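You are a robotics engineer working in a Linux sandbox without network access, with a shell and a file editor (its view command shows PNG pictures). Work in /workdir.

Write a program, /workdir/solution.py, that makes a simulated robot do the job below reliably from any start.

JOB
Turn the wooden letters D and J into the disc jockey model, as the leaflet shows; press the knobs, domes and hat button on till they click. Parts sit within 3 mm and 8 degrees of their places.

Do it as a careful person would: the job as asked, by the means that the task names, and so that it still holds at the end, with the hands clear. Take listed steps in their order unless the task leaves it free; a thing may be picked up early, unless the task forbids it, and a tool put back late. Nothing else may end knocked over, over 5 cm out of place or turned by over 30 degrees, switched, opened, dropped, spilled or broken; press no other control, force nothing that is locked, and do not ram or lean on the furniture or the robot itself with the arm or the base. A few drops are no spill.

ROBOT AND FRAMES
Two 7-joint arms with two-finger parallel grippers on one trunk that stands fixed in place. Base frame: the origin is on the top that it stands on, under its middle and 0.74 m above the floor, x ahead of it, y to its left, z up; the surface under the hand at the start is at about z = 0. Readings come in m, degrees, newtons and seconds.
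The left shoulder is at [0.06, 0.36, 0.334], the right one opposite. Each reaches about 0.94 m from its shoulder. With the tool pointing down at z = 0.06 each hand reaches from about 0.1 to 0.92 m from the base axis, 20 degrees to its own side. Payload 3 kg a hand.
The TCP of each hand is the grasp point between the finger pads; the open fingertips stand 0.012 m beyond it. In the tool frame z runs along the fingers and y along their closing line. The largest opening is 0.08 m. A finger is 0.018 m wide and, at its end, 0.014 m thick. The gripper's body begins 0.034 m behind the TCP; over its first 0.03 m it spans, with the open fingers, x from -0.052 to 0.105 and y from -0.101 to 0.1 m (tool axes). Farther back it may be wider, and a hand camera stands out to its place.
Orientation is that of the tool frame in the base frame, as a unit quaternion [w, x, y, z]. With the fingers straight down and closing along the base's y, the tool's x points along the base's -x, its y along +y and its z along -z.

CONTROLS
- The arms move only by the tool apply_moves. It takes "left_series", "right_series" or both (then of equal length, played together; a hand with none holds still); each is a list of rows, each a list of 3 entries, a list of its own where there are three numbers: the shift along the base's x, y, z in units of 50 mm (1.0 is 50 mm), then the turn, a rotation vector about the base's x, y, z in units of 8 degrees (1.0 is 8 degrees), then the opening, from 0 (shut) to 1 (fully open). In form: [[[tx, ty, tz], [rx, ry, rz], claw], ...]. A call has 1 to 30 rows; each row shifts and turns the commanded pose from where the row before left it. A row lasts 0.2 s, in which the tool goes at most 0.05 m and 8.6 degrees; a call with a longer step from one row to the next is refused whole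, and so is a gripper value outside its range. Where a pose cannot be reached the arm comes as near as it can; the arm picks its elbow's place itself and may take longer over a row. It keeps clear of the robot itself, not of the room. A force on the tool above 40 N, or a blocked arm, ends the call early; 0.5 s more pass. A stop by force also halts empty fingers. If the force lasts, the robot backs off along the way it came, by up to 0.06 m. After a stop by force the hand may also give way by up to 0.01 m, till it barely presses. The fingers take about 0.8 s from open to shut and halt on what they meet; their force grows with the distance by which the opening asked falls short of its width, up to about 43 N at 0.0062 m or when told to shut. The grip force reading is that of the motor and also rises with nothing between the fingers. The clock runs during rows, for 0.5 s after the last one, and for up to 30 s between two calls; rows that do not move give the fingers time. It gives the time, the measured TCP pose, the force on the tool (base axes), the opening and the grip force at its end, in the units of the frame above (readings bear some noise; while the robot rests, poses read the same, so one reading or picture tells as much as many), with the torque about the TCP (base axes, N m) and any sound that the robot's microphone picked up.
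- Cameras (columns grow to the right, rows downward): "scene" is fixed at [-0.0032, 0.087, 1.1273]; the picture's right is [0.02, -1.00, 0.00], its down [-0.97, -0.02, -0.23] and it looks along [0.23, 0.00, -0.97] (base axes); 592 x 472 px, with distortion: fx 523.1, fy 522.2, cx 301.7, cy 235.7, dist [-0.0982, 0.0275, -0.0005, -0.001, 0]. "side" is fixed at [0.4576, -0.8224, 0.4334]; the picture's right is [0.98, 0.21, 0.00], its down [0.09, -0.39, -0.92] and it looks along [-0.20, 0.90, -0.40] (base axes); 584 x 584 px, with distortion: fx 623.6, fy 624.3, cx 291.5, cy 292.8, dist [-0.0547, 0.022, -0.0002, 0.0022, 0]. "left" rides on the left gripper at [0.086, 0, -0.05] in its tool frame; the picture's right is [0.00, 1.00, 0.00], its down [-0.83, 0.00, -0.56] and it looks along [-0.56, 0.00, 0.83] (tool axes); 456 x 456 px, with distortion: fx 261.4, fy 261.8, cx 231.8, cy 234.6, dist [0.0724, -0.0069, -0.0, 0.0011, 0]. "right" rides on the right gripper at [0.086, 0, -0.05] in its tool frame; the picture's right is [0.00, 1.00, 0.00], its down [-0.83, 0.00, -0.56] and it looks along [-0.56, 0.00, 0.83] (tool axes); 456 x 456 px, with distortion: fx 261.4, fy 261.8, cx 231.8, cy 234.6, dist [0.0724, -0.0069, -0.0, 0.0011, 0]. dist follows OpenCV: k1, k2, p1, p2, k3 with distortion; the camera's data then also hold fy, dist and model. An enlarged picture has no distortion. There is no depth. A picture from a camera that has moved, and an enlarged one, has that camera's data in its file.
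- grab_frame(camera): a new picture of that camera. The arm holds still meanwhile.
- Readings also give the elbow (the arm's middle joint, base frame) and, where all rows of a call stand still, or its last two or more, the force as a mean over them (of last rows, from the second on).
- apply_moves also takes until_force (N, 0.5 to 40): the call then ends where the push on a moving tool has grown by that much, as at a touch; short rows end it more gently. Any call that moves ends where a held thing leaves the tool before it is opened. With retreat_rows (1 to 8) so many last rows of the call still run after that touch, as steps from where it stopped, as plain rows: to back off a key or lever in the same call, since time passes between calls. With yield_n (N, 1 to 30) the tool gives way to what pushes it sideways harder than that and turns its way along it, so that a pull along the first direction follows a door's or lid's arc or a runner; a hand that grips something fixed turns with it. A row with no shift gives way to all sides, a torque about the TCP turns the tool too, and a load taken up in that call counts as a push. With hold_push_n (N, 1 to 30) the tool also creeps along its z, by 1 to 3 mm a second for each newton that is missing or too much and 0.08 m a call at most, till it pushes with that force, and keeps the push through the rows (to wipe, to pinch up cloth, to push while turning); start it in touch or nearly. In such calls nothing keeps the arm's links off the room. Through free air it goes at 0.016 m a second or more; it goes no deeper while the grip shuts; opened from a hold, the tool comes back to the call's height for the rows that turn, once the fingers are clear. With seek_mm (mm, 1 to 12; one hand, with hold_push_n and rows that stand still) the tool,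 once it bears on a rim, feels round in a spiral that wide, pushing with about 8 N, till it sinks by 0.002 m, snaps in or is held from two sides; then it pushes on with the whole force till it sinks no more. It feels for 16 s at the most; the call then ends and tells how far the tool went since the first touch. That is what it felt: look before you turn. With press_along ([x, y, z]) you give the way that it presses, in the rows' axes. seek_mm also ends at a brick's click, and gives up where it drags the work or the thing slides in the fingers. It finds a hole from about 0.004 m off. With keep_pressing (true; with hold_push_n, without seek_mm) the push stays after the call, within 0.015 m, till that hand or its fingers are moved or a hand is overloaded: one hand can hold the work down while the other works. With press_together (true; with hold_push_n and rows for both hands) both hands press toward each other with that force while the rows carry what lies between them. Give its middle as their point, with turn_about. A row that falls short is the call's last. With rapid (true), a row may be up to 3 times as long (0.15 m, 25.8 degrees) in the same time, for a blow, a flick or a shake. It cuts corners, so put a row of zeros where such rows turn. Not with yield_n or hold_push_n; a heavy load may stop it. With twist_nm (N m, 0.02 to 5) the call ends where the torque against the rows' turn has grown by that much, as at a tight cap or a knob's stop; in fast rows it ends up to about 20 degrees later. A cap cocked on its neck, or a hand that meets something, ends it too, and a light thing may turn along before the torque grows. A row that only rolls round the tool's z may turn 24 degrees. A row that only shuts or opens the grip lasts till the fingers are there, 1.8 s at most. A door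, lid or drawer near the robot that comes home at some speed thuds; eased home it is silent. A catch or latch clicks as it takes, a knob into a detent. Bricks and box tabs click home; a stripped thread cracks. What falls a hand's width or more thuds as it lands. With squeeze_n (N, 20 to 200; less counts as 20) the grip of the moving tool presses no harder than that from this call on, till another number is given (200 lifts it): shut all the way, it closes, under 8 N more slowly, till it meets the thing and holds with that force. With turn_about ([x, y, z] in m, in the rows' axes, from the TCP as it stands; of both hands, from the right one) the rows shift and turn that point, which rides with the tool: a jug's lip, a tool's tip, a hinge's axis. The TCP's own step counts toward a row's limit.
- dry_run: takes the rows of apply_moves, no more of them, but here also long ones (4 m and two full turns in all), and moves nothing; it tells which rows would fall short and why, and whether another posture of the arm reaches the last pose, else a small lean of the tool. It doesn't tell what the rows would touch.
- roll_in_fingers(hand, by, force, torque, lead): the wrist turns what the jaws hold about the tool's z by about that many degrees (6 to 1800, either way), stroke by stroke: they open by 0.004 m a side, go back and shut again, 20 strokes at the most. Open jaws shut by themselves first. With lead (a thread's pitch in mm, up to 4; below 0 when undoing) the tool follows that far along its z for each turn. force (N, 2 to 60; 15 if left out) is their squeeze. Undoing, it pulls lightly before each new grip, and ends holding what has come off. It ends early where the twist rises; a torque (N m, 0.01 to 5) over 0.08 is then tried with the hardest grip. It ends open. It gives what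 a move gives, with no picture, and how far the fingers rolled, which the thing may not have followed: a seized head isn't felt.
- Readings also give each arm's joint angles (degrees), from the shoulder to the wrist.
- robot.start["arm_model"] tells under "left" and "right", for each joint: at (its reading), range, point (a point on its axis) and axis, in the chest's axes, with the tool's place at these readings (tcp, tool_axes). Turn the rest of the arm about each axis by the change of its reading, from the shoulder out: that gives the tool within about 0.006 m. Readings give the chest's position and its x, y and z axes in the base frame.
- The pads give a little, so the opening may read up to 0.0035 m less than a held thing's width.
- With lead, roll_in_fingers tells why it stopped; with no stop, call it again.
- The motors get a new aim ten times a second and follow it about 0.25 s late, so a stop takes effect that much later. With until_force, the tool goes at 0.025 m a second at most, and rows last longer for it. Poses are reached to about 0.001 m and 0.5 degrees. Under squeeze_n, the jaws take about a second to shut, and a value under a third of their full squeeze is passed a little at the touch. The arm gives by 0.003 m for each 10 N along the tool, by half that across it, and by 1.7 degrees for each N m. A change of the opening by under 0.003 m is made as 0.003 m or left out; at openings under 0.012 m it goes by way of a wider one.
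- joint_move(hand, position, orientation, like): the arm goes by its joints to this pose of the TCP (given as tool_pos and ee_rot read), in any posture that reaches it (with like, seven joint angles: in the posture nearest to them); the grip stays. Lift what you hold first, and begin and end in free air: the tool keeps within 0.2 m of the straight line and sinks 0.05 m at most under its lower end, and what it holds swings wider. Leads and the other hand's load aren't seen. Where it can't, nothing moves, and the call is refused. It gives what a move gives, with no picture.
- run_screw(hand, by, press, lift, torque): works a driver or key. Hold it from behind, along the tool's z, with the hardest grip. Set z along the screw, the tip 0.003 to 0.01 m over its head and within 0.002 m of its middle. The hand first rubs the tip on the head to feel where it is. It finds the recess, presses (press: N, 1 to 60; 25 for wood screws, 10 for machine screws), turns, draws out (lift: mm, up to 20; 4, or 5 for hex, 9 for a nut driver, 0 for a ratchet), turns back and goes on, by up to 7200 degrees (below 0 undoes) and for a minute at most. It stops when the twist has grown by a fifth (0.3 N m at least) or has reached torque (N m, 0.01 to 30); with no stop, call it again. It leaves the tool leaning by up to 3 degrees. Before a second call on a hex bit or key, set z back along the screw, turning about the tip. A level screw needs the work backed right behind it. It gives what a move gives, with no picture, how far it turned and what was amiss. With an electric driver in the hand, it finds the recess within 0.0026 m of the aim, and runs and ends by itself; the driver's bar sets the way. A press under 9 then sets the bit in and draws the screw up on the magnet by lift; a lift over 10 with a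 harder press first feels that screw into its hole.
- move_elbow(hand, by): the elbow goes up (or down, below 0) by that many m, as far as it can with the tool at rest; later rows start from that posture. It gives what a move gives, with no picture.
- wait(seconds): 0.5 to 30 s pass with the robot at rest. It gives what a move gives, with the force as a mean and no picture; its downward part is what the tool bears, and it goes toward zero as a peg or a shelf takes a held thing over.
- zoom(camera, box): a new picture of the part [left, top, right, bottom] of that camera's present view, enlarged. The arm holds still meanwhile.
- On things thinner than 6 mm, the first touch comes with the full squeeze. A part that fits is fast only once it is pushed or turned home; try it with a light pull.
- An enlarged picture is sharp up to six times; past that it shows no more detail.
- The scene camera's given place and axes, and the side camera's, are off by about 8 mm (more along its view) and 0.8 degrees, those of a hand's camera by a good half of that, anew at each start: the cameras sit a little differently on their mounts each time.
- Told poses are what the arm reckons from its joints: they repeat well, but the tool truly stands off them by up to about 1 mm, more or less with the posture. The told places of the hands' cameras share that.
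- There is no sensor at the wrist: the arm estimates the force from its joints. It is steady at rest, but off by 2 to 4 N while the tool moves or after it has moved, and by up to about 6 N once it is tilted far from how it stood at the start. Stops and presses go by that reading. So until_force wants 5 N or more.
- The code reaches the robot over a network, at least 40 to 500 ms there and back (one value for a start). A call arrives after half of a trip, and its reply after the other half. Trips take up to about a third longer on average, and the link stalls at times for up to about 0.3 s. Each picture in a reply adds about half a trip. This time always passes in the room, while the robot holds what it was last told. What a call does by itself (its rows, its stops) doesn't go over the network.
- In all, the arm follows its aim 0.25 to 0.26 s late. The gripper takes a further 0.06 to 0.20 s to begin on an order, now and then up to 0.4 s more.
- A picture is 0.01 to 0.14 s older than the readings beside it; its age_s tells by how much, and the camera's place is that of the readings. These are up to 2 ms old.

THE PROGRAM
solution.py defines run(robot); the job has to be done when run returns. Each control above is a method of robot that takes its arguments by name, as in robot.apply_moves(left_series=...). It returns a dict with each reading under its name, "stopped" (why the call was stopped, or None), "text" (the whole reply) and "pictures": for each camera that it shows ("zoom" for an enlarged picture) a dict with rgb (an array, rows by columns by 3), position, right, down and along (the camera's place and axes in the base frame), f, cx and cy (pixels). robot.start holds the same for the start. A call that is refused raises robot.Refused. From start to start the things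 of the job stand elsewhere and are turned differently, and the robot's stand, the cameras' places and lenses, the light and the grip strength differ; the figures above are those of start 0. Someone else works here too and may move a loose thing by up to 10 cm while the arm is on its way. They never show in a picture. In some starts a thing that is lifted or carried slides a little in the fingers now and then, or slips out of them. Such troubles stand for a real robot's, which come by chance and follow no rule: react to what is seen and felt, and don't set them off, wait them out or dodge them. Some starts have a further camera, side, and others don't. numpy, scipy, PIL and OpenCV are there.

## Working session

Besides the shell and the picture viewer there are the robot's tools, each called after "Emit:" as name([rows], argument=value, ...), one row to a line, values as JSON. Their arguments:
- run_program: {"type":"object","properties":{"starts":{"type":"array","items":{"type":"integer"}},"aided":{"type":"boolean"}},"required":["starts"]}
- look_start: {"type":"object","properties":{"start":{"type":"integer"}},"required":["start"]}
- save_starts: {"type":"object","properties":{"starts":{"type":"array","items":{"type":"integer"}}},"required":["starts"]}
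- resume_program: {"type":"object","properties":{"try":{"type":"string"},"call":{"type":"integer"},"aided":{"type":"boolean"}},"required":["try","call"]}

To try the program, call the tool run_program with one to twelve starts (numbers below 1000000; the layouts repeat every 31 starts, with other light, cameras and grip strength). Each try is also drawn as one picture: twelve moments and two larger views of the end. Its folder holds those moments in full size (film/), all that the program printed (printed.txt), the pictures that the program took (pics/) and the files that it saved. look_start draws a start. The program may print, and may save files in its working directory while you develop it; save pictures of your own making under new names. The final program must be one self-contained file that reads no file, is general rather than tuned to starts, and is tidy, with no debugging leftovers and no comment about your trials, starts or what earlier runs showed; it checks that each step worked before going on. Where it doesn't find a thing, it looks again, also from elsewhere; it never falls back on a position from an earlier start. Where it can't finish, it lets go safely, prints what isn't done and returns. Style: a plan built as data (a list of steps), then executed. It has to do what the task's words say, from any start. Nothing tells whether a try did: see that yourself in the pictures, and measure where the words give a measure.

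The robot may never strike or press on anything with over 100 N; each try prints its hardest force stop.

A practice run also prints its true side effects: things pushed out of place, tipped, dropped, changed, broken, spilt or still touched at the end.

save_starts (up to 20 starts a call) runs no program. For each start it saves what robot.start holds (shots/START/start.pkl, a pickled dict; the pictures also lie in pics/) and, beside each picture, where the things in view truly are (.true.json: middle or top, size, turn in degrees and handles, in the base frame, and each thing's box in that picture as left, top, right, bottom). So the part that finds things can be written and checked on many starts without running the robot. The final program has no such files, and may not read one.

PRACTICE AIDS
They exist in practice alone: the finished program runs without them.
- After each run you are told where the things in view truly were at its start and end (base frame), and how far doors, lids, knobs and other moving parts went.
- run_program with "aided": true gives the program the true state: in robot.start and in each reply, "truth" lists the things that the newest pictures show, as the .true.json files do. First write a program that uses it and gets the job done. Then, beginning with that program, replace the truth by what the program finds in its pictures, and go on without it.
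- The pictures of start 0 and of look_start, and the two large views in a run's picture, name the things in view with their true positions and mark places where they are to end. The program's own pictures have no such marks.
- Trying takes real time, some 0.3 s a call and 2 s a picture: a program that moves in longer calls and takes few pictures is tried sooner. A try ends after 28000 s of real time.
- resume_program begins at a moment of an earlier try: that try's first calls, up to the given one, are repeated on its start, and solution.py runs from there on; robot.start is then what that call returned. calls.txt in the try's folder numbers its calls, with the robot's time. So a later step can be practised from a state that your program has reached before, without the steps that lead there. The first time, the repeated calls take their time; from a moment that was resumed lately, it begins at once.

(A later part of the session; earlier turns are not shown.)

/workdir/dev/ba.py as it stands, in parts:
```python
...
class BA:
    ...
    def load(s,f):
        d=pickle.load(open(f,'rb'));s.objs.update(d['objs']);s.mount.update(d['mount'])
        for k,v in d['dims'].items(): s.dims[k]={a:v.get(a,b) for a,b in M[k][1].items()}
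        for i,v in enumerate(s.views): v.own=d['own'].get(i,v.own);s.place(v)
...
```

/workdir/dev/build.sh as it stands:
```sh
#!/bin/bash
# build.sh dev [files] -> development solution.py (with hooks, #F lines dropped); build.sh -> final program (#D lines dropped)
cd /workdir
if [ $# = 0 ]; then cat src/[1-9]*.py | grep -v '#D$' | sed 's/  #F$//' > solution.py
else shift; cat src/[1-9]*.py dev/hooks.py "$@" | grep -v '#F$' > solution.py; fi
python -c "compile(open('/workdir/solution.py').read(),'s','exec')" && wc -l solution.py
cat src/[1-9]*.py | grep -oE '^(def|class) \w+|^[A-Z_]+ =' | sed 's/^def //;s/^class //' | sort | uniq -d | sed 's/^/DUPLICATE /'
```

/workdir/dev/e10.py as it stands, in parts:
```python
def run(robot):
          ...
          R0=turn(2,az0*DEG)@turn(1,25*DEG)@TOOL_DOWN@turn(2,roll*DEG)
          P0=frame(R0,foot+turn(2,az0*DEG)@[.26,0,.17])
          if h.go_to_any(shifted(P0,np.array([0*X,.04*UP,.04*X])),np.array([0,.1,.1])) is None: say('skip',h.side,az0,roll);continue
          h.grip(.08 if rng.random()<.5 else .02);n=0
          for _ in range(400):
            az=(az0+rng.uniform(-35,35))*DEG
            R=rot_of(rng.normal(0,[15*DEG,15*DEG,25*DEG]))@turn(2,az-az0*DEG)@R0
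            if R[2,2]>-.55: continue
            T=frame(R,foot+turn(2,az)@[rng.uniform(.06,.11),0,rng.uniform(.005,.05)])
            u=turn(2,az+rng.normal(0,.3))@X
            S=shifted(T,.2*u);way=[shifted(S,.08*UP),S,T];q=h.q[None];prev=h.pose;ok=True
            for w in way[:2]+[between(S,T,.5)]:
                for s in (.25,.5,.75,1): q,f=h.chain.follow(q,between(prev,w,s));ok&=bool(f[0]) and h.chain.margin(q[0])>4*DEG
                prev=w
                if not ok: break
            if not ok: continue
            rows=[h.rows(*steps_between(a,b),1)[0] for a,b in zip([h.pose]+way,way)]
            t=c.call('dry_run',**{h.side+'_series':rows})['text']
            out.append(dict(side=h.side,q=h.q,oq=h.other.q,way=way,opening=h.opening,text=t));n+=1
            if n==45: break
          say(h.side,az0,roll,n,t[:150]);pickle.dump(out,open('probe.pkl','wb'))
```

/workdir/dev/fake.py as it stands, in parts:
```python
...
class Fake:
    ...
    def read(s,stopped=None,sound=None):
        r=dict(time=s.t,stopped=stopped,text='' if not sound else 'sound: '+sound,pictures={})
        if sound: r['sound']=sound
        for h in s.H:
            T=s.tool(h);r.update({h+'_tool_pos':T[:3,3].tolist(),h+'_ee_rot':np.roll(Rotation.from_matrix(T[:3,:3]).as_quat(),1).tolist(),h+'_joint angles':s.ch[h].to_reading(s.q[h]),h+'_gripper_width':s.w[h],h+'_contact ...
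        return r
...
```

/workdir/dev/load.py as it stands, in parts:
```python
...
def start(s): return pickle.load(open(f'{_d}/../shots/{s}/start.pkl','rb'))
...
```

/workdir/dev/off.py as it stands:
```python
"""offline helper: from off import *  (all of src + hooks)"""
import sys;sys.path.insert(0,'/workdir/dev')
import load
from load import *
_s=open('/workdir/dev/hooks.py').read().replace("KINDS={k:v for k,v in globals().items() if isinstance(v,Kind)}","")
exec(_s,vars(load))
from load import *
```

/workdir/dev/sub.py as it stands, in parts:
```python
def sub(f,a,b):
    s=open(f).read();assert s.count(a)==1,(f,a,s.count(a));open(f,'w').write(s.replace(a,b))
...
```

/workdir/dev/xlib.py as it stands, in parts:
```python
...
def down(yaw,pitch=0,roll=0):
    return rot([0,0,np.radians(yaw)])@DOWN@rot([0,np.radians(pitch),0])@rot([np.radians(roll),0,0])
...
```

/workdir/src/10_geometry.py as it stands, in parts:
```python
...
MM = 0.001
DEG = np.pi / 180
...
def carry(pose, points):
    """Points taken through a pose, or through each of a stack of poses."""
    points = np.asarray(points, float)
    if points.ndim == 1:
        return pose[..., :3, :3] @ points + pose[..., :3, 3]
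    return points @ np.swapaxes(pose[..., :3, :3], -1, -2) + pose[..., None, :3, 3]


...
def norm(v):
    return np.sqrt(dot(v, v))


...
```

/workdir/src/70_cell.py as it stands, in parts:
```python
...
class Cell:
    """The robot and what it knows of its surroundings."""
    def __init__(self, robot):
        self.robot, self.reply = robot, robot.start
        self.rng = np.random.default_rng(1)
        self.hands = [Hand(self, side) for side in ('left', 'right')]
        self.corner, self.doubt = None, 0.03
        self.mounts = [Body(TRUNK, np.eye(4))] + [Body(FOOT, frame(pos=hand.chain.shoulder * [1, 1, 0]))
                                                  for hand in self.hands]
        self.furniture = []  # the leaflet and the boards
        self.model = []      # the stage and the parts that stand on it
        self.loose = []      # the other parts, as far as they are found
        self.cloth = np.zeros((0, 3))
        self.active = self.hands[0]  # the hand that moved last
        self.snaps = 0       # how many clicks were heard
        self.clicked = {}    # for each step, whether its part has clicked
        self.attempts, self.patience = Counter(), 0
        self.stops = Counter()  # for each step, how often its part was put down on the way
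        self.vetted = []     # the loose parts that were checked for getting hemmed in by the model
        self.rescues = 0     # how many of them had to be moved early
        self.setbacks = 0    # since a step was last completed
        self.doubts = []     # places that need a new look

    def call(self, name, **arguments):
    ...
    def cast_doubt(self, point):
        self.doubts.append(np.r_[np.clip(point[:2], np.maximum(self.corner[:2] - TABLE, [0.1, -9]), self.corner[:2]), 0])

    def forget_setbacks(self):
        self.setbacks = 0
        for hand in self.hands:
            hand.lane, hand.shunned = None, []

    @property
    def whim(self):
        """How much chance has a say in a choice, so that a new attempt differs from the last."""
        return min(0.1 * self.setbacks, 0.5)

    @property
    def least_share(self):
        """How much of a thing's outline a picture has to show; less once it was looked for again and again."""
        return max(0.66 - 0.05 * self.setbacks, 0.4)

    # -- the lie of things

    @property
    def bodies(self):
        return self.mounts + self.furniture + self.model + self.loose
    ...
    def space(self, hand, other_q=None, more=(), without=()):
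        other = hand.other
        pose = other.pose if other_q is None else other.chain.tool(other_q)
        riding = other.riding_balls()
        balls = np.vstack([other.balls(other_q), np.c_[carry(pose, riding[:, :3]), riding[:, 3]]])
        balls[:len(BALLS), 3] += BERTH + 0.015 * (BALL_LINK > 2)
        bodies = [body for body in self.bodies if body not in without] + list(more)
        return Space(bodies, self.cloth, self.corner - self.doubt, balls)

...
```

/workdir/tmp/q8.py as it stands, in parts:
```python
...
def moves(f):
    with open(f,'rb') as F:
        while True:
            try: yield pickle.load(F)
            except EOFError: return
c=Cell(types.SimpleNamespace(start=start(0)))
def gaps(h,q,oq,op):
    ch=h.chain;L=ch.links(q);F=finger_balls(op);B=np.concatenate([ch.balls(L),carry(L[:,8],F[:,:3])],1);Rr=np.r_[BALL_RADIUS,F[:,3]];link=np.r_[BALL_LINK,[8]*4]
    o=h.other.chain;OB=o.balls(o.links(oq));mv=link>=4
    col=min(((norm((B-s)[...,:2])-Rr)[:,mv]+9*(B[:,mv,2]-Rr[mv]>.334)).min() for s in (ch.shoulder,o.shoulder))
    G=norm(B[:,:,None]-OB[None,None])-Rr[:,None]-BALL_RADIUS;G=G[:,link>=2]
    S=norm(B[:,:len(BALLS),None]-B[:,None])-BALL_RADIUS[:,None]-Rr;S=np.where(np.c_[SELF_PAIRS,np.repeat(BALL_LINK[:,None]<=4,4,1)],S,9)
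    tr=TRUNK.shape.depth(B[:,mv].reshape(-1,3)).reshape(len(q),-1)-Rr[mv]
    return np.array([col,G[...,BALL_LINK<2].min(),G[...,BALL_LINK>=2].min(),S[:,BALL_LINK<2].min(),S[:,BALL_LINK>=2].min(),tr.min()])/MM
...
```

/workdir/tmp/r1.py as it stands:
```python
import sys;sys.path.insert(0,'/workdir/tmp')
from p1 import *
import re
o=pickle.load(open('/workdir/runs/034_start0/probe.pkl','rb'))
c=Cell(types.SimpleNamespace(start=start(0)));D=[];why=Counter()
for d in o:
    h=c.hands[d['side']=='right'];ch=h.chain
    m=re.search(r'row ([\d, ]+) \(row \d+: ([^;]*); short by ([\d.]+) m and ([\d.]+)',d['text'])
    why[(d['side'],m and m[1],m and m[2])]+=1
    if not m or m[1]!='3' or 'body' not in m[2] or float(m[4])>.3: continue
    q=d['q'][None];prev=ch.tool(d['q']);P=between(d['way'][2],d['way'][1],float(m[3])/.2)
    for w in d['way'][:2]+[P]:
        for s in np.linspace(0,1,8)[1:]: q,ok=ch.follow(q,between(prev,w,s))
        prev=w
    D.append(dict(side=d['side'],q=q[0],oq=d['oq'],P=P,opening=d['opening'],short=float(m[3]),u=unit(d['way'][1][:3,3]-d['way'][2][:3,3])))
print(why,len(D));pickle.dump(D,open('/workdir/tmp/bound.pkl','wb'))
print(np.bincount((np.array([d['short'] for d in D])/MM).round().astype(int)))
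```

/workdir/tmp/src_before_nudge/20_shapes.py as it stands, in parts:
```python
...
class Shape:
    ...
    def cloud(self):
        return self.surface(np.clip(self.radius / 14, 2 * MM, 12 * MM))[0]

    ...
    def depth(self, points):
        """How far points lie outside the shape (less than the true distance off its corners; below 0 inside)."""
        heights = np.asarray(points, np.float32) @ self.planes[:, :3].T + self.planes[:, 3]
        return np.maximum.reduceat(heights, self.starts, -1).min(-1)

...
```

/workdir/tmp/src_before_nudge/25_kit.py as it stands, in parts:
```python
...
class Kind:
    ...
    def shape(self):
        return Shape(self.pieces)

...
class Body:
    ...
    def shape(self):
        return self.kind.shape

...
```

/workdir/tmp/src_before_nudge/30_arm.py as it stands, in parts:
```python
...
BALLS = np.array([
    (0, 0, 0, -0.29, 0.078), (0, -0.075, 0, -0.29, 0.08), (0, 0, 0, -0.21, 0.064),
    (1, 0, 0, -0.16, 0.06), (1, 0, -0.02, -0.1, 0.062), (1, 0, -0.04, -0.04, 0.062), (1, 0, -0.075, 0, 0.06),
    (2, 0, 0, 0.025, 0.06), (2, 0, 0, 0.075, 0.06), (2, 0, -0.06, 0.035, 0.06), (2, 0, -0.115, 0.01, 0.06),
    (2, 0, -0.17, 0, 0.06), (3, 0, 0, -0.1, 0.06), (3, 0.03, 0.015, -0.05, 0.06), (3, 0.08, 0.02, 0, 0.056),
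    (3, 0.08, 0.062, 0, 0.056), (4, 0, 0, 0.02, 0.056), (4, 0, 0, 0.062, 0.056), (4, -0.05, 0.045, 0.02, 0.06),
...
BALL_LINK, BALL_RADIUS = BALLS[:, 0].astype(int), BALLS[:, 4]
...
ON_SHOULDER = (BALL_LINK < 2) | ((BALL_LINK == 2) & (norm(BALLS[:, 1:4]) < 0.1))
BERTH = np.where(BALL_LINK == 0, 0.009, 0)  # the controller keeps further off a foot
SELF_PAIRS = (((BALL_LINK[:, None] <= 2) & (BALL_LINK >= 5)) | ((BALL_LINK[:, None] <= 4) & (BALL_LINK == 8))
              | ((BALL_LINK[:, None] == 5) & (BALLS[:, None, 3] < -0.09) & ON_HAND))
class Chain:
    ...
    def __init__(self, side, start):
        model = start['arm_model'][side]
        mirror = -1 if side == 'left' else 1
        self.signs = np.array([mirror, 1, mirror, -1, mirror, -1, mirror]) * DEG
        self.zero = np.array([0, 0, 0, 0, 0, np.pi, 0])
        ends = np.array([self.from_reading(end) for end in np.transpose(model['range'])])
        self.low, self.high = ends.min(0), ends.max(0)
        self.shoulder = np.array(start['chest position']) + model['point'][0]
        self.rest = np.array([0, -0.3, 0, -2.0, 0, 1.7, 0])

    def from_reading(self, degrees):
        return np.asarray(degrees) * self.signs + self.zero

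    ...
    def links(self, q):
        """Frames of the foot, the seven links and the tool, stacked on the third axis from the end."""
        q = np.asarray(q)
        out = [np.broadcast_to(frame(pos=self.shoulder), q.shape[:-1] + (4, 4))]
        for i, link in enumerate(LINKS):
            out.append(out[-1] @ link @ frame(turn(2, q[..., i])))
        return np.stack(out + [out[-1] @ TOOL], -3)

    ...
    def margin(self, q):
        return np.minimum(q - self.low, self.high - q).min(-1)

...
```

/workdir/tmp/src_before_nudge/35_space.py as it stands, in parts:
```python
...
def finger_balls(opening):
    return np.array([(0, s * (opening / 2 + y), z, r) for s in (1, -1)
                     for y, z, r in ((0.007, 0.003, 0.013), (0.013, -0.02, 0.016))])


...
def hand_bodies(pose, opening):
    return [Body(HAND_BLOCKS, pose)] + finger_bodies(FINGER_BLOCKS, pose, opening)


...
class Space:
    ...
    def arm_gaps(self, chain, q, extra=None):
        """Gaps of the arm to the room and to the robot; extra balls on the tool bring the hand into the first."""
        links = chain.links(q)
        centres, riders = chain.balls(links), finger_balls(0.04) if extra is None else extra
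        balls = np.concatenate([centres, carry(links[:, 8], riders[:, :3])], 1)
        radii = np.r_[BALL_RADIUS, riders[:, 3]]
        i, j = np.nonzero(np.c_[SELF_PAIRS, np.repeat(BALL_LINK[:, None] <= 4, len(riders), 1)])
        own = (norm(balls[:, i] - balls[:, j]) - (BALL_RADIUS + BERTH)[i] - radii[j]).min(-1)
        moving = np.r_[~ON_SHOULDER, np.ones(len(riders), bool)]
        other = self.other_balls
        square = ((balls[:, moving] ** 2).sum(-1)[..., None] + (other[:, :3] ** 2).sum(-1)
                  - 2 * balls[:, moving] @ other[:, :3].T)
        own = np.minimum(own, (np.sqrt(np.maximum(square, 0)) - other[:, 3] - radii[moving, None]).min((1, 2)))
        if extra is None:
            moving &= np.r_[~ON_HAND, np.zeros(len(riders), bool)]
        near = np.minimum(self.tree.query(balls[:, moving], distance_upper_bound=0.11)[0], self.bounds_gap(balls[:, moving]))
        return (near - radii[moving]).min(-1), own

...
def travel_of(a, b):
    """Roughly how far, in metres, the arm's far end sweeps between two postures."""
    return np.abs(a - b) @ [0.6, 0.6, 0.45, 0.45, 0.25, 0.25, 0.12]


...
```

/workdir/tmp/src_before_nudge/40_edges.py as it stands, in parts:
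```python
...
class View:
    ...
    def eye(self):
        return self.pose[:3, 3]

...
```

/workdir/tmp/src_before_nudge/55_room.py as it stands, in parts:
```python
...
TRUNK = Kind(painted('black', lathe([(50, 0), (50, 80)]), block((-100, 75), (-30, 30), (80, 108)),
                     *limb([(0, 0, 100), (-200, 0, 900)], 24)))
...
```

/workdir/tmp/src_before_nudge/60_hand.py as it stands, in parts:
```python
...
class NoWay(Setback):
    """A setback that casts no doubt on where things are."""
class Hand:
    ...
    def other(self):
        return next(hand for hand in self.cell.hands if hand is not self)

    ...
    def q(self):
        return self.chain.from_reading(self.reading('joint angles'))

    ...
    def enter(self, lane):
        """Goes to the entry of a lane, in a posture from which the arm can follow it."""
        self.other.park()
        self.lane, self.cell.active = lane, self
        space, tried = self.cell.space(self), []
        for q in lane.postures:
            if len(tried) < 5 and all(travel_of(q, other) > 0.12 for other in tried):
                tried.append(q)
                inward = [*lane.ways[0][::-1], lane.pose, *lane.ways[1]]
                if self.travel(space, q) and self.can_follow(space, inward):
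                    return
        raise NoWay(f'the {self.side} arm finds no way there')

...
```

View /workdir/tmp/a.png

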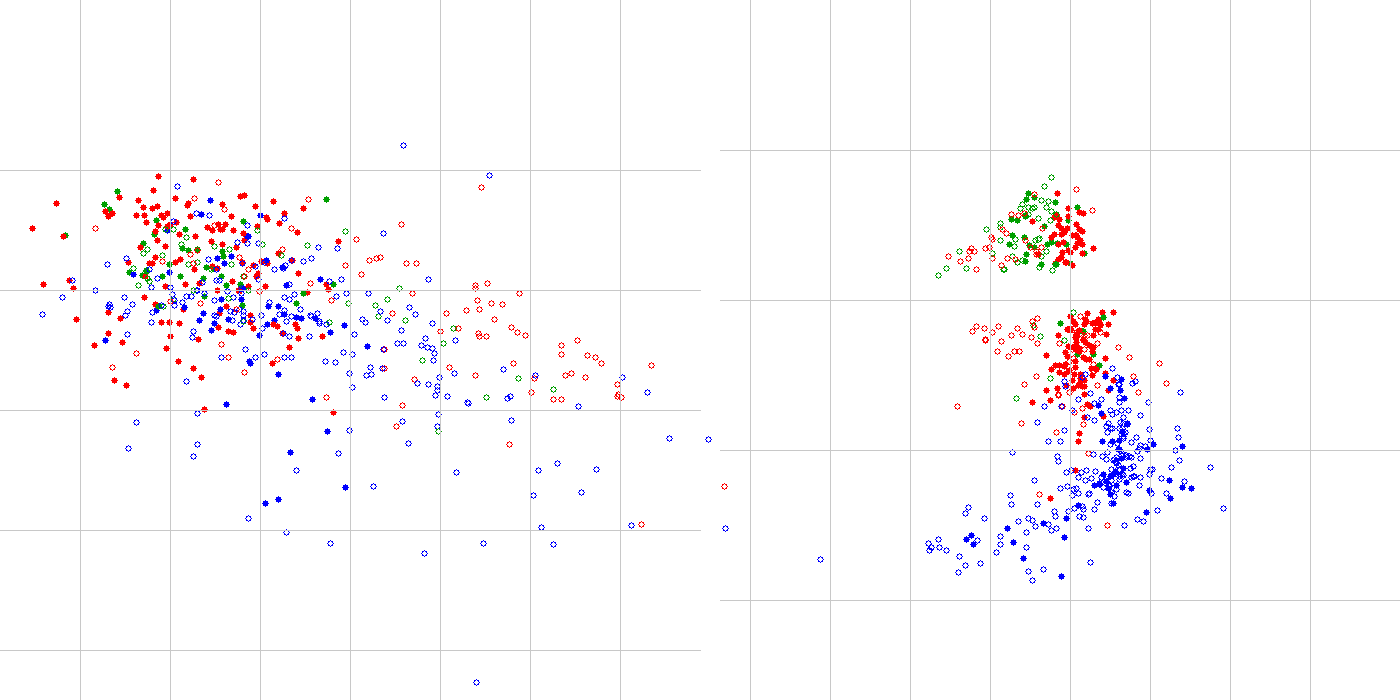

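```bash
cd /workdir; cat > tmp/r4.py <<'EOF'
import sys;sys.path.insert(0,'/workdir/tmp')
from p1 import *
from scipy.optimize import least_squares
E=pickle.load(open('/workdir/tmp/bound2.pkl','rb'));c=Cell(types.SimpleNamespace(start=start(0)));foot=c.hands[0].chain.shoulder*[1,1,0];print(foot,c.hands[1].chain.shoulder)
HB=BALLS[BALL_LINK==8,1:]
def pts(kind):
    if kind=='balls': F=np.array([np.vstack([HB,finger_balls(d['opening'])]) for d in E])
    else: F=np.array([np.c_[(p:=np.vstack([b.cloud[::6] for b in hand_bodies(np.eye(4),d['opening'])])),0*p[:,0]] for d in E])
    P=np.array([d['P'] for d in E]);return np.einsum('nij,nkj->nki',P[:,:3,:3],F[...,:3])+P[:,None,:3,3]-foot,F[...,3]
side=np.array([d['side']=='right' for d in E])
for kind in ('balls','boxes'):
    B,r=pts(kind)
    f=lambda x:(np.hypot(B[...,0]-x[0]*MM,B[...,1]-x[1]*MM)+x[3]*B[...,2]-r-x[2]*MM).min(1)/MM
    s=least_squares(f,[0,0,100,0],loss='soft_l1',f_scale=2);g=f(s.x);print(kind,s.x,np.percentile(g,[1,5,25,50,75,95,99]).round(1),np.median(g[side]),np.median(g[~side]))
    if kind=='balls':
        w=(np.hypot(B[...,0]-s.x[0]*MM,B[...,1]-s.x[1]*MM)+s.x[3]*B[...,2]-r).argmin(1)
        for i in np.unique(w): print(i,(np.vstack([HB,finger_balls(.08)])[i]/MM).round(),(w==i).sum(),np.percentile(g[w==i],[5,50,95]).round(1))
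EOF
python tmp/r4.py
```

```text
[0.06 0.36 0.  ] [ 0.06  -0.36   0.334]
balls [ 4.262 -5.749 97.779  0.044] [-16.8  -7.3  -2.   -0.    2.2   4.8  12.8] -0.2867402139984654 0.29510987070346245
3 [  0. -75. -80.  35.] 6 [-4.7 -0.8  2.7]
7 [  0.  75. -80.  35.] 3 [-2.9 -2.5 -2.4]
8 [  0. -84. -52.  26.] 144 [-3.1  0.2  3.1]
14 [  0.  84. -52.  26.] 112 [-2.4  0.3  3.7]
15 [ 93.   0. -60.  22.] 83 [-7.2 -3.2  0.8]
17 [-38.   0. -63.  27.] 39 [-3.2 -0.2  9.1]
18 [ 0. 47.  3. 13.] 78 [-15.5   2.4   5.5]
20 [  0. -47.   3.  13.] 75 [-14.5   2.8   6.5]
boxes [  4.159  -6.139 100.95    0.081] [-17.4 -10.5  -3.2   0.    3.4   9.7  20.2] -0.9739227803450129 0.5782679629486656
```

```bash
cd /workdir; python - <<'EOF'
s=open('dev/e10.py').read()
s=s.replace("    foot=c.hands[0].chain.shoulder*[1,1,0]\n    for h,azs in ((c.hands[1],(-75,-40,-5,25)),(c.hands[0],(-60,0,60))):","    F=c.hands[1].chain.shoulder*[1,1,0]\n    for h,azs,foot in ((c.hands[0],(75,30,-10),F),(c.hands[1],(50,-50),F),(c.hands[1],(-30,20),0*X),(c.hands[0],(50,),0*X)):")
s=s.replace("rng.uniform(.06,.11)","rng.uniform(.06,.11)-.04*(not foot.any())").replace("opening=h.opening,","opening=h.opening,foot=foot,").replace("n==45","n==22")
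open('dev/e11.py','w').write(s)
EOF
dev/build.sh dev dev/e11.py; cat tmp/q8.py
```

```text
3181 solution.py
import sys;sys.path.insert(0,'/workdir/tmp')
from p1 import *
def moves(f):
    with open(f,'rb') as F:
        while True:
            try: yield pickle.load(F)
            except EOFError: return
c=Cell(types.SimpleNamespace(start=start(0)))
def gaps(h,q,oq,op):
    ch=h.chain;L=ch.links(q);F=finger_balls(op);B=np.concatenate([ch.balls(L),carry(L[:,8],F[:,:3])],1);Rr=np.r_[BALL_RADIUS,F[:,3]];link=np.r_[BALL_LINK,[8]*4]
    o=h.other.chain;OB=o.balls(o.links(oq));mv=link>=4
    col=min(((norm((B-s)[...,:2])-Rr)[:,mv]+9*(B[:,mv,2]-Rr[mv]>.334)).min() for s in (ch.shoulder,o.shoulder))
    G=norm(B[:,:,None]-OB[None,None])-Rr[:,None]-BALL_RADIUS;G=G[:,link>=2]
    S=norm(B[:,:len(BALLS),None]-B[:,None])-BALL_RADIUS[:,None]-Rr;S=np.where(np.c_[SELF_PAIRS,np.repeat(BALL_LINK[:,None]<=4,4,1)],S,9)
    tr=TRUNK.shape.depth(B[:,mv].reshape(-1,3)).reshape(len(q),-1)-Rr[mv]
    return np.array([col,G[...,BALL_LINK<2].min(),G[...,BALL_LINK>=2].min(),S[:,BALL_LINK<2].min(),S[:,BALL_LINK>=2].min(),tr.min()])/MM
if __name__=='__main__':
  D=[]
  for f in sum((glob.glob(f'/workdir/runs/{a}*/moves.pkl') for a in sys.argv[1:]),[]):
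    for m in moves(f):
        h=c.hands[m['hand']=='right'];q=h.chain.from_reading(m['like']);q0=m['before'][h.side];oq=m['before'][h.other.side];op=m['opening'][h.side]
        q1=m['after'][h.side] if m['ok'] else q
        D.append((m['ok'],h.side,gaps(h,q[None],oq,op),gaps(h,np.linspace(q0,q,30),oq,op),gaps(h,q1[None],oq,op),travel_of(q1,q),h.chain.margin(q)/DEG,np.array(m['position']),q,q0))
  print(len(D),sum(not d[0] for d in D))
  print('col, other0, other2, self0, self2, trunk')
  for d in D:
    if not d[0]: print(d[1][0],d[2].round().astype(int),d[3].round().astype(int),'m%.0f'%d[6],(d[7]/MM).round().astype(int),d[8].round(1),'%.2f'%travel_of(d[8],d[9]))
  A=np.array([d[4] for d in D if d[0]]);print('accepted (as reached) percentiles');print(np.percentile(A,[0,1,3,10,30],axis=0).round())
  A=np.array([d[3] for d in D if d[0]]);print('accepted path');print(np.percentile(A,[0,1,3,10,30],axis=0).round())
  print('deviation',np.percentile([d[5] for d in D if d[0]],[50,80,90,97,100]))
```

Emit:
run_program(starts=[0])

```text
start 0: the program ran to its end; ended at 357 s after 589 calls; force stops 0; side effects: none; picture: runs/035_start0/film.png
truly, at the start (base frame, m): model stage middle [0.222, 0.081, 0.015], turned -26.0 degrees; toy speaker middle [0.39, 0.457, 0.041], turned 105.0 degrees; desk leg middle [0.283, 0.243, 0.037], turned 120.0 degrees; toy speaker middle [0.442, 0.349, 0.039], turned -103.0 degrees; desk leg middle [0.321, 0.306, 0.037], turned 165.0 degrees; toy record middle [0.164, 0.524, 0.005], turned -62.0 degrees; desk top middle [0.255, 0.402, 0.015], turned -90.0 degrees; mixer block middle [0.524, 0.418, 0.011], turned 15.0 degrees; trouser block middle [0.413, -0.03, 0.028], turned 65.0 degrees; shirt block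 middle [0.208, -0.218, 0.03], turned 88.0 degrees; reaching arm middle [0.205, -0.285, 0.012], turned -90.0 degrees; raised arm middle [0.485, -0.145, 0.008], turned -124.0 degrees; j-shaped head middle [0.233, -0.34, 0.031], turned 13.0 degrees; d-shaped hat middle [0.338, -0.216, 0.031], turned 145.0 degrees; toy headphones middle [0.427, -0.324, 0.013], turned -97.0 degrees; mixer knob middle [0.218, 0.301, 0.014], turned -38.0 degrees
truly, at the end (base frame, m): model stage middle [0.222, 0.081, 0.015], turned -26.0 degrees; toy speaker middle [0.39, 0.457, 0.041], turned 105.0 degrees; desk leg middle [0.283, 0.243, 0.037], turned 120.0 degrees; toy speaker middle [0.442, 0.349, 0.039], turned -103.0 degrees; desk leg middle [0.321, 0.306, 0.037], turned 165.0 degrees; toy record middle [0.164, 0.524, 0.005], turned -62.0 degrees; desk top middle [0.255, 0.402, 0.015], turned -90.0 degrees; mixer block middle [0.524, 0.418, 0.011], turned 15.0 degrees; trouser block middle [0.413, -0.03, 0.028], turned 65.0 degrees; shirt block middle [0.208, -0.218, 0.03], turned 88.0 degrees; reaching arm middle [0.205, -0.285, 0.012], turned -90.0 degrees; raised arm middle [0.485, -0.145, 0.008], turned -124.0 degrees; j-shaped head middle [0.233, -0.34, 0.031], turned 13.0 degrees; d-shaped hat middle [0.338, -0.216, 0.031], turned 145.0 degrees; toy headphones middle [0.427, -0.324, 0.013], turned -97.0 degrees; mixer knob middle [0.218, 0.301, 0.014], turned -38.0 degrees
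```

```bash
cd /workdir; sed -e 's/034_start0/035_start0/;s/bound.pkl/bound3.pkl/;s/opening=d\[.opening.\],/opening=d["opening"],foot=d["foot"],/;/bincount/d' tmp/r1.py > tmp/r5.py; python tmp/r5.py; cat > tmp/r6.py <<'EOF'
import sys;sys.path.insert(0,'/workdir/tmp')
from p1 import *
from scipy.optimize import least_squares
D=pickle.load(open('/workdir/tmp/bound3.pkl','rb'));c=Cell(types.SimpleNamespace(start=start(0)))
HB=BALLS[BALL_LINK==8,1:]
for name,E in (('foot',[d for d in D if d['foot'].any()]),('trunk',[d for d in D if not d['foot'].any()])):
    F=np.array([np.vstack([HB,finger_balls(d['opening'])]) for d in E]);P=np.array([d['P'] for d in E]);B=np.einsum('nij,nkj->nki',P[:,:3,:3],F[...,:3])+P[:,None,:3,3]-E[0]['foot'];r=F[...,3]
    f=lambda x:(np.hypot(B[...,0]-x[0]*MM,B[...,1]-x[1]*MM)+x[3]*B[...,2]-r-x[2]*MM).min(1)/MM
    s=least_squares(f,[0,0,100,0],loss='cauchy',f_scale=2);g=f(s.x);print(name,len(E),s.x,np.percentile(g,[1,5,25,50,75,95,99]).round(1))
    if name=='trunk':
        G=TRUNK.shape.depth(B.reshape(-1,3)).reshape(r.shape)-r;w=G.argmin(1);print(np.percentile(G.min(1)/MM,[1,5,25,50,75,95,99]).round(1))
        for n in range(0,len(E),5): print((B[n,w[n]]/MM).round(),r[n,w[n]]/MM,round(G[n].min()/MM),round(g[n]))
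EOF
python tmp/r6.py
```

```text
Counter({('right', '3', "the arm would meet the robot's body"): 289, ('left', '3', "the arm would meet the robot's body"): 138, ('right', '3', 'joint 4 at its end (1 is at the shoulder)'): 22, ('left', '1, 2, 3', "the arm would meet the robot's body"): 18, ('right', '1, 2, 3', 'the arm would meet the other arm'): 15, ('left', '3', 'the arm would meet the other arm'): 12, ('right', '1, 2, 3', "the arm would meet the robot's body"): 10, ('right', None, None): 8, ('left', '2, 3', "the arm would meet the robot's body"): 6, ('right', '2, 3', "the arm would meet the robot's body"): 5, ('right', '3', 'joint 4, 7 at its end (1 is at the shoulder)'): 3, ('left', '1, 2, 3', "the arm can't take that pose from this posture"): 2}) 427
foot 277 [ 5.095  4.855 99.43   0.066] [-14.6  -7.7  -2.8  -0.2   1.8   4.5   9.9]
trunk 150 [ 2.025  1.291 68.72   0.443] [-29.4 -17.6  -6.9  -0.3   3.3   7.4  14.9]
[-39.1 -35.3 -28.7 -22.  -16.3  -7.6   0.6]
[ 93. -25.  77.] 26.0 -8 0
[ 24.   4. 138.] 22.0 -13 -8
[ 74. -36.  68.] 26.0 -14 -15
[ 35. -32.  99.] 22.0 -20 0
[ 59. -21. 105.] 26.0 -29 -4
[71. -4. 99.] 26.0 -30 5
[ 58. -11. 114.] 26.0 -20 -7
[ 63. -25. 105.] 26.0 -29 0
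[ 29. -46. 124.] 26.0 -10 5
[ 92. -60.  77.] 26.0 4 1
[ 48. -23. 109.] 27.0 -26 5
[100.   6. 105.] 27.0 -2 -2
[ 39. -32. 105.] 26.0 -24 1
[ 87. -37. 123.] 35.0 -20 6
[29. 49. 90.] 26.0 -16 0
[52. 24. 91.] 26.0 -32 1
[ 63. -36.  77.] 26.0 -20 -2
[88. 24. 85.] 26.0 -13 0
[ 45. -19.  96.] 22.0 -33 0
[ 58.  -8. 107.] 18.0 -19 -3
[ 70.  -6. 111.] 26.0 -23 -8
[ 69.  45. 122.] 35.0 -20 0
[ 90. -37. 120.] 35.0 -20 15
[ 80. -17. 117.] 27.0 -18 3
[73.  4. 98.] 27.0 -29 -14
[ 81.   7. 121.] 27.0 -14 5
[67. 31. 81.] 27.0 -26 -27
[ 56.  37. 111.] 26.0 -19 -2
[73. 22. 97.] 26.0 -28 3
[ 69.  56. 128.] 35.0 -9 5
```

```bash
cd /workdir; cat > /tmp/ed.py <<'EOF'
from sub import *
sub('src/30_arm.py',"BERTH = np.where(BALL_LINK == 0, 0.009, 0)  # the controller keeps further off a foot\n",
"""# Balls round a foot, from the point under the shoulder with y inward, that the controller keeps both arms well off.
KEEP_OUT = np.array([(0.005, 0.005, 0.03, 0.082), (0.005, 0.005, 0.075, 0.0795), (0.005, 0.005, 0.12, 0.077)])
""")
sub('src/30_arm.py',"        self.rest = np.array(","        self.keep_out = KEEP_OUT * [1, mirror, 1, 1] + [*self.shoulder[:2], 0, 0]\n        self.rest = np.array(")
sub('src/35_space.py',"(BALL_RADIUS + BERTH)[i]","BALL_RADIUS[i]")
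sub('src/70_cell.py',"""        balls[:len(BALLS), 3] += BERTH + 0.015 * (BALL_LINK > 2)
""","""        balls[:len(BALLS), 3] += 0.015 * (BALL_LINK > 2)
        balls = np.vstack([balls] + [arm.chain.keep_out + [0, 0, 0, self.berth] for arm in self.hands])
""")
sub('src/70_cell.py',"""    @property
    def least_share(self):""",'''    @property
    def berth(self):
        """How much further off the feet to plan, after the controller has turned a lane down."""
        return 4 * MM * (self.refusals % 3)

    @property
    def least_share(self):''')
sub('src/70_cell.py',"        self.setbacks = 0    # since a step was last completed\n","        self.setbacks = 0    # since a step was last completed\n        self.refusals = 0    # how many of them were lanes that an arm could not enter\n")
sub('src/70_cell.py',"        self.setbacks = 0\n        for hand","        self.setbacks = self.refusals = 0\n        for hand")
sub('src/60_hand.py',"        raise NoWay(f'the {self.side} arm finds no way there')","        self.cell.refusals += 1\n        raise NoWay(f'the {self.side} arm finds no way there')")
EOF
PYTHONPATH=dev python /tmp/ed.py; grep -n BERTH src/*.py; cat > tmp/q10.py <<'EOF'
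import sys;sys.path.insert(0,'/workdir/tmp')
from q8 import *
K=np.vstack([h.chain.keep_out for h in c.hands])
def ko(h,q,op):
    L=h.chain.links(q);F=finger_balls(op);B=np.concatenate([h.chain.balls(L),carry(L[:,8],F[:,:3])],1)[:,np.r_[BALL_LINK>2,[True]*4]];Rr=np.r_[BALL_RADIUS[BALL_LINK>2],F[:,3]]
    return (norm(B[:,:,None]-K[:,:3])-Rr[:,None]-K[:,3]).min()/MM
A=[];n=0
for f in sorted(sum((glob.glob(f'/workdir/runs/{a}*/moves.pkl') for a in sys.argv[1:]),[])):
    last=None
    for m in moves(f):
        h=c.hands[m['hand']=='right'];q=h.chain.from_reading(m['like']);q0=m['before'][h.side];oq=m['before'][h.other.side];op=m['opening'][h.side]
        path=np.linspace(q0,q,30);g=gaps(h,path,oq,op);row=[ko(h,q0[None],op),ko(h,q[None],op),ko(h,path,op),*g[1:5],h.chain.margin(q0)/DEG,h.chain.margin(q)/DEG,travel_of(q0,q)*100]
        if m['ok']: A.append(row)
        elif last is None or m['t']-last>6:
            print(f[14:25],'%4.0f'%m['t'],h.side[0],np.round(row).astype(int),(np.array(m['position'])/MM).round().astype(int),q0.round(1),q.round(1));last=m['t']
        n+=1
print('ko0 ko1 kopath other0 other2 self0 self2 margin0 margin1 travel',n,len(A));print(np.percentile(A,[0,.5,1,3,10],axis=0).round())
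EOF
python tmp/q10.py 033 | cut -c1-200 | awk 'NR<=48 || NR>1000 {print} {a[NR]=$0} END{for(i=NR-5;i<=NR;i++)print a[i]; print NR}'
```

```text
033_start36 1113 l [280 158 158 512 301 147 105  18   5 133] [357 210 153] [ 0.5 -0.5 -0.6 -2.7  1.3  3.4 -0.8] [ 0.1  0.1 -0.2 -2.5  2.5  3.6 -1.3]
033_start43  365 l [203 128 128 251 109  68  82  24   8 100] [245 115 121] [ 0.7  1.3 -1.9 -2.6  0.4  2.4 -0.6] [ 1.   1.3 -1.6 -2.9  1.5  1.9 -1.3]
033_start43  372 l [127 128 127 339 309  56  73   5   8  76] [245 115 121] [ 1.3  0.4 -1.9 -3.   1.   2.6 -1.1] [ 1.1  0.9 -1.7 -2.9  1.3  2.2 -1.3]
033_start43  387 l [172 128 128 339 277 144  65   8   8  58] [245 115 121] [-1.8 -1.   1.  -2.9  0.9  2.  -1.1] [-2.1 -0.9  1.5 -2.9  1.3  2.2 -1.3]
033_start43  396 l [202 128 128 301 214 125 104  17   4 211] [245 115 121] [-1.1 -0.1  0.2 -2.7 -0.8  3.1  0.5] [-0.2  0.2 -0.8 -2.5 -2.7  3.6  2.2]
033_start43  506 l [167 224 167 608 352  89  82  14  11  83] [469 393 234] [ 0.6 -0.2 -0.2 -2.8 -1.7  3.2  0.9] [ 0.3 -0.4 -0.2 -2.8 -0.6  2.8  1.3]
033_start43  734 l [232  44  44  56  54 289 141  57  61  72] [ 179 -281  129] [-0.8  0.3 -0.2 -2.  -0.4  2.   2.2] [-1.1  0.7 -0.1 -1.7 -0.5  2.1  1.8]
033_start43  740 l [ 44  44  43  55  54 313 153  51  55  26] [ 179 -281  129] [-0.6  0.8 -0.8 -1.7 -0.   2.2  1.5] [-0.8  0.8 -0.6 -1.7 -0.2  2.2  1.6]
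033_start43  747 l [195  44  44  56  38 342 129  73  54 137] [ 179 -281  129] [-1.1  0.5 -0.1 -1.6  0.   2.3  1.7] [-1.8  0.8  0.6 -1.6 -1.   1.8  2. ]
033_start43  782 l [271  44  44  56  54 302 145  63  61 154] [ 179 -281  129] [-0.   0.6 -0.9 -1.7  0.3  1.9  0.4] [-1.1  0.7 -0.1 -1.7 -0.5  2.1  1.8]
033_start43  788 l [ 45  44  44  55  54 314 153  51  55  25] [ 179 -281  129] [-0.6  0.8 -0.7 -1.7 -0.   2.2  1.5] [-0.8  0.8 -0.6 -1.7 -0.2  2.2  1.6]
033_start43  796 l [273  44  44  56  40 249 129  39  54 276] [ 179 -281  129] [-0.4 -0.6 -0.  -2.4 -0.5  2.1 -0.2] [-1.8  0.8  0.6 -1.6 -1.   1.8  2. ]
033_start43  916 l [293  49  49  56  40 309 161  79  63 103] [ 172 -277  129] [-0.4  0.1 -0.6 -1.7 -0.3  2.   1. ] [-0.9  0.6 -0.4 -1.8 -0.5  2.3  1.5]
033_start43  924 l [ 49  53  48  55  53 293 158  57  66  69] [ 169 -258  138] [-0.6  0.7 -0.7 -1.8 -0.2  2.4  1.3] [-1.   0.6 -0.3 -1.8 -0.5  2.2  1.5]
033_start43  948 l [ 35  49  35  43  45 291 161  55  63  69] [ 172 -277  129] [-0.6  0.8 -0.8 -1.8 -0.   2.3  1.2] [-0.9  0.6 -0.4 -1.8 -0.5  2.3  1.5]
033_start43  996 l [293  59  59  72  50 311 172  67  50 117] [ 299 -341  121] [-0.6 -0.1 -0.2 -1.9  0.   2.1  0.1] [-1.1  0.9 -0.2 -1.3  0.2  2.2 -0. ]
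033_start43 1003 l [ 58  59  48  64  52 346 154  31  43  58] [ 299 -341  121] [-0.6  1.2 -1.1 -1.3  1.   1.9 -0.4] [-0.8  1.  -0.7 -1.3  0.6  2.1 -0.2]
033_start43 1031 l [254  59  59  72  41 387 167  19  23 120] [ 299 -341  121] [ 2.5 -0.8  2.  -0.7  1.5  2.8  0.9] [ 2.4 -1.   2.5 -1.3  0.6  2.1 -0.2]
033_start43 1212 l [276 107 107 119  57 205 139  34  60 221] [ 289 -286  117] [-0.3 -0.6 -0.6 -2.5 -0.2  2.2 -0.2] [-1.1  0.7 -0.1 -1.7  0.1  2.3  2.1]
033_start43 1870 l [291  68  68  87  87 312 136  52  51  99] [ 234 -281  118] [-0.9  0.1 -0.  -1.9  0.1  1.7  2.7] [-0.9  0.8 -0.4 -1.4 -0.1  1.9  2.2]
033_start43 1930 l [293  56  56  74  59 321 137  67  56 103] [ 212 -296  118] [-0.7  0.1  0.  -1.9 -0.8  1.9  1.7] [-1.2  0.8  0.  -1.5 -0.6  2.   2.2]
033_start43 1937 l [ 55  56  54  72  72 328 144  46  53  39] [ 212 -296  118] [-0.7  0.9 -0.7 -1.5  0.1  2.1  1.9] [-0.9  0.8 -0.5 -1.5 -0.2  2.1  2. ]
033_start44  338 r [ 63 186  63  44 134 368 141  32  65 128] [316 260 220] [ 0.6  1.2  0.9 -1.4 -1.1  2.6 -3. ] [ 0.7  0.6  0.5 -1.6 -0.2  2.  -1.1]
033_start44  467 l [ 56  39  33 538 394  33  43   3   7  89] [ 66 485 107] [-0.3 -1.4  1.9 -3.   0.4  1.9 -0.8] [ 0.5 -1.3  1.8 -2.9  1.   1.4 -0.8]
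033_start44  486 l [ 22  35  22 567 412  30  42  12   3 162] [148 469  93] [ 0.4 -1.2  2.  -2.8  1.2  1.7 -0.9] [-0.6 -0.4  1.4 -3.   0.7  1.9 -0.3]
033_start44 1069 l [293  51  51  50  40 341 139  79  56  91] [ 208 -283  112] [-0.5  0.  -0.2 -1.6 -0.4  1.9 -0.7] [-1.   0.8 -0.3 -1.6 -0.3  2.1 -1. ]
033_start44 1082 l [291  51  51  50  43 295 135  52  55 144] [ 208 -283  112] [-0.7  0.2  0.2 -2.1 -0.6  1.6  0.8] [-1.5  0.8  0.3 -1.5 -0.7  1.9 -0.8]
033_start44 1128 l [277  50  50  49  43 338 140  69  56 122] [ 208 -283  111] [-0.1  0.5 -0.8 -1.4  0.5  2.  -0.8] [-1.   0.8 -0.3 -1.6 -0.3  2.1 -1. ]
033_start44 1144 l [291  50  50  49  43 336 140  70  55 112] [ 208 -283  111] [-0.7  0.2  0.2 -1.8 -0.4  1.9 -0.3] [-1.5  0.8  0.3 -1.5 -0.7  1.9 -0.8]
033_start44 1195 l [292  51  51  50  43 293 138  60  56 106] [ 208 -283  112] [-0.6  0.1 -0.3 -2.  -0.1  1.8 -0.5] [-1.   0.8 -0.3 -1.6 -0.3  2.1 -1. ]
033_start44 1206 l [290  51  51  50  43 312 139  62  55 146] [ 208 -283  112] [-0.4  0.2  0.1 -2.  -0.1  1.8 -0.5] [-1.5  0.8  0.3 -1.5 -0.7  1.9 -0.8]
033_start44 1255 l [281  50  50  49  43 341 138  56  56  58] [ 208 -283  111] [-0.8  0.4 -0.1 -1.3 -0.4  2.  -1.1] [-1.   0.8 -0.3 -1.6 -0.3  2.1 -1. ]
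033_start44 1266 l [275  50  50  49  43 333 140  67  55 141] [ 208 -283  111] [-0.3  0.6 -0.5 -1.6 -0.1  1.8 -0.5] [-1.5  0.8  0.3 -1.5 -0.7  1.9 -0.8]
033_start44 1313 l [293  51  51  50  43 313 142  70  56 157] [ 208 -283  112] [-0.1 -0.1 -0.3 -1.8  0.3  1.7 -0.1] [-1.   0.8 -0.3 -1.6 -0.3  2.1 -1. ]
033_start44 1324 l [285  51  51  50  43 330 140  75  55 149] [ 208 -283  112] [-0.3  0.4 -0.3 -1.7  0.   2.  -0.8] [-1.5  0.8  0.3 -1.5 -0.7  1.9 -0.8]
033_start44 1374 l [286  50  50  49  36 272 143  55  56 159] [ 208 -283  111] [-0.4 -0.4 -0.5 -2.1 -0.5  2.   0.4] [-1.   0.8 -0.3 -1.6 -0.3  2.1 -1. ]
033_start44 1381 l [ 50  50  50  49  43 326 143  49  49   1] [ 208 -283  111] [-0.7  0.9 -0.7 -1.6  0.   2.1 -1.2] [-0.7  0.9 -0.7 -1.6  0.   2.1 -1.2]
033_start44 1392 l [288  50  50  49  43 329 140  71  55 112] [ 208 -283  111] [-0.7  0.3  0.  -1.8 -0.5  1.9 -0.4] [-1.5  0.8  0.3 -1.5 -0.7  1.9 -0.8]
033_start44 1453 l [287  50  50  49  43 322 140  70  55 140] [ 208 -283  111] [-0.4  0.3 -0.1 -1.8 -0.1  2.  -0.8] [-1.5  0.8  0.3 -1.5 -0.7  1.9 -0.8]
033_start44 1502 l [291  51  51  50  33 331 141  78  56 114] [ 208 -283  112] [-0.6 -0.2 -0.3 -1.7 -0.   1.6 -0.2] [-1.   0.8 -0.3 -1.6 -0.3  2.1 -1. ]
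033_start44 1514 l [282  51  51  50  43 322 140  72  55 141] [ 208 -283  112] [-0.4  0.4 -0.2 -1.8 -0.2  1.8 -0.3] [-1.5  0.8  0.3 -1.5 -0.7  1.9 -0.8]
033_start44 1560 l [288  50  50  49  43 327 143  82  56 146] [ 208 -283  111] [ 0.   0.3 -0.8 -1.6  0.5  1.9 -0.3] [-1.   0.8 -0.3 -1.6 -0.3  2.1 -1. ]
033_start44 1572 l [284  50  50  49  37 279 140  59  55 227] [ 208 -283  111] [-0.4 -0.5 -0.5 -2.  -0.   1.6 -0. ] [-1.5  0.8  0.3 -1.5 -0.7  1.9 -0.8]
033_start44 1618 l [240  51  51  50  43 338 140  32  56 133] [ 208 -283  112] [-0.1  1.  -1.  -1.4  0.2  2.  -1.5] [-1.   0.8 -0.3 -1.6 -0.3  2.1 -1. ]
033_start44 1628 l [275  51  51  50  43 324 139  64  55 135] [ 208 -283  112] [-0.4  0.6 -0.3 -1.7  0.1  2.  -1. ] [-1.5  0.8  0.3 -1.5 -0.7  1.9 -0.8]
033_start44 1678 l [291  51  51  50  41 341 139  75  56  98] [ 208 -283  112] [-0.4  0.1 -0.4 -1.4 -0.1  1.9 -0.7] [-1.   0.8 -0.3 -1.6 -0.3  2.1 -1. ]
033_start44 1694 l [290  51  51  50  43 344 140  77  55 104] [ 208 -283  112] [-0.8  0.2  0.1 -1.7 -0.2  1.8 -0.4] [-1.5  0.8  0.3 -1.5 -0.7  1.9 -0.8]
033_start44 1744 l [291  50  50  49  43 321 143  70  56  93] [ 208 -283  111] [-0.5  0.2 -0.1 -1.8 -0.2  2.  -0.5] [-1.   0.8 -0.3 -1.6 -0.3  2.1 -1. ]
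ko0 ko1 kopath other0 other2 self0 self2 margin0 margin1 travel 2539 2275
[[ 22.  23.  22.  19.  19.  30.   6.   0.   2.   1.]
 [ 35.  42.  32.  31.  34.  34.  33.   3.   3.   3.]
 [ 42.  43.  34.  32.  38.  39.  42.   3.   3.   9.]
 [ 48.  49.  41.  41.  42.  57.  67.   5.   6.  16.]
 [ 68. 100.  52.  52.  60. 112.  83.  11.  11.  38.]]
125
```

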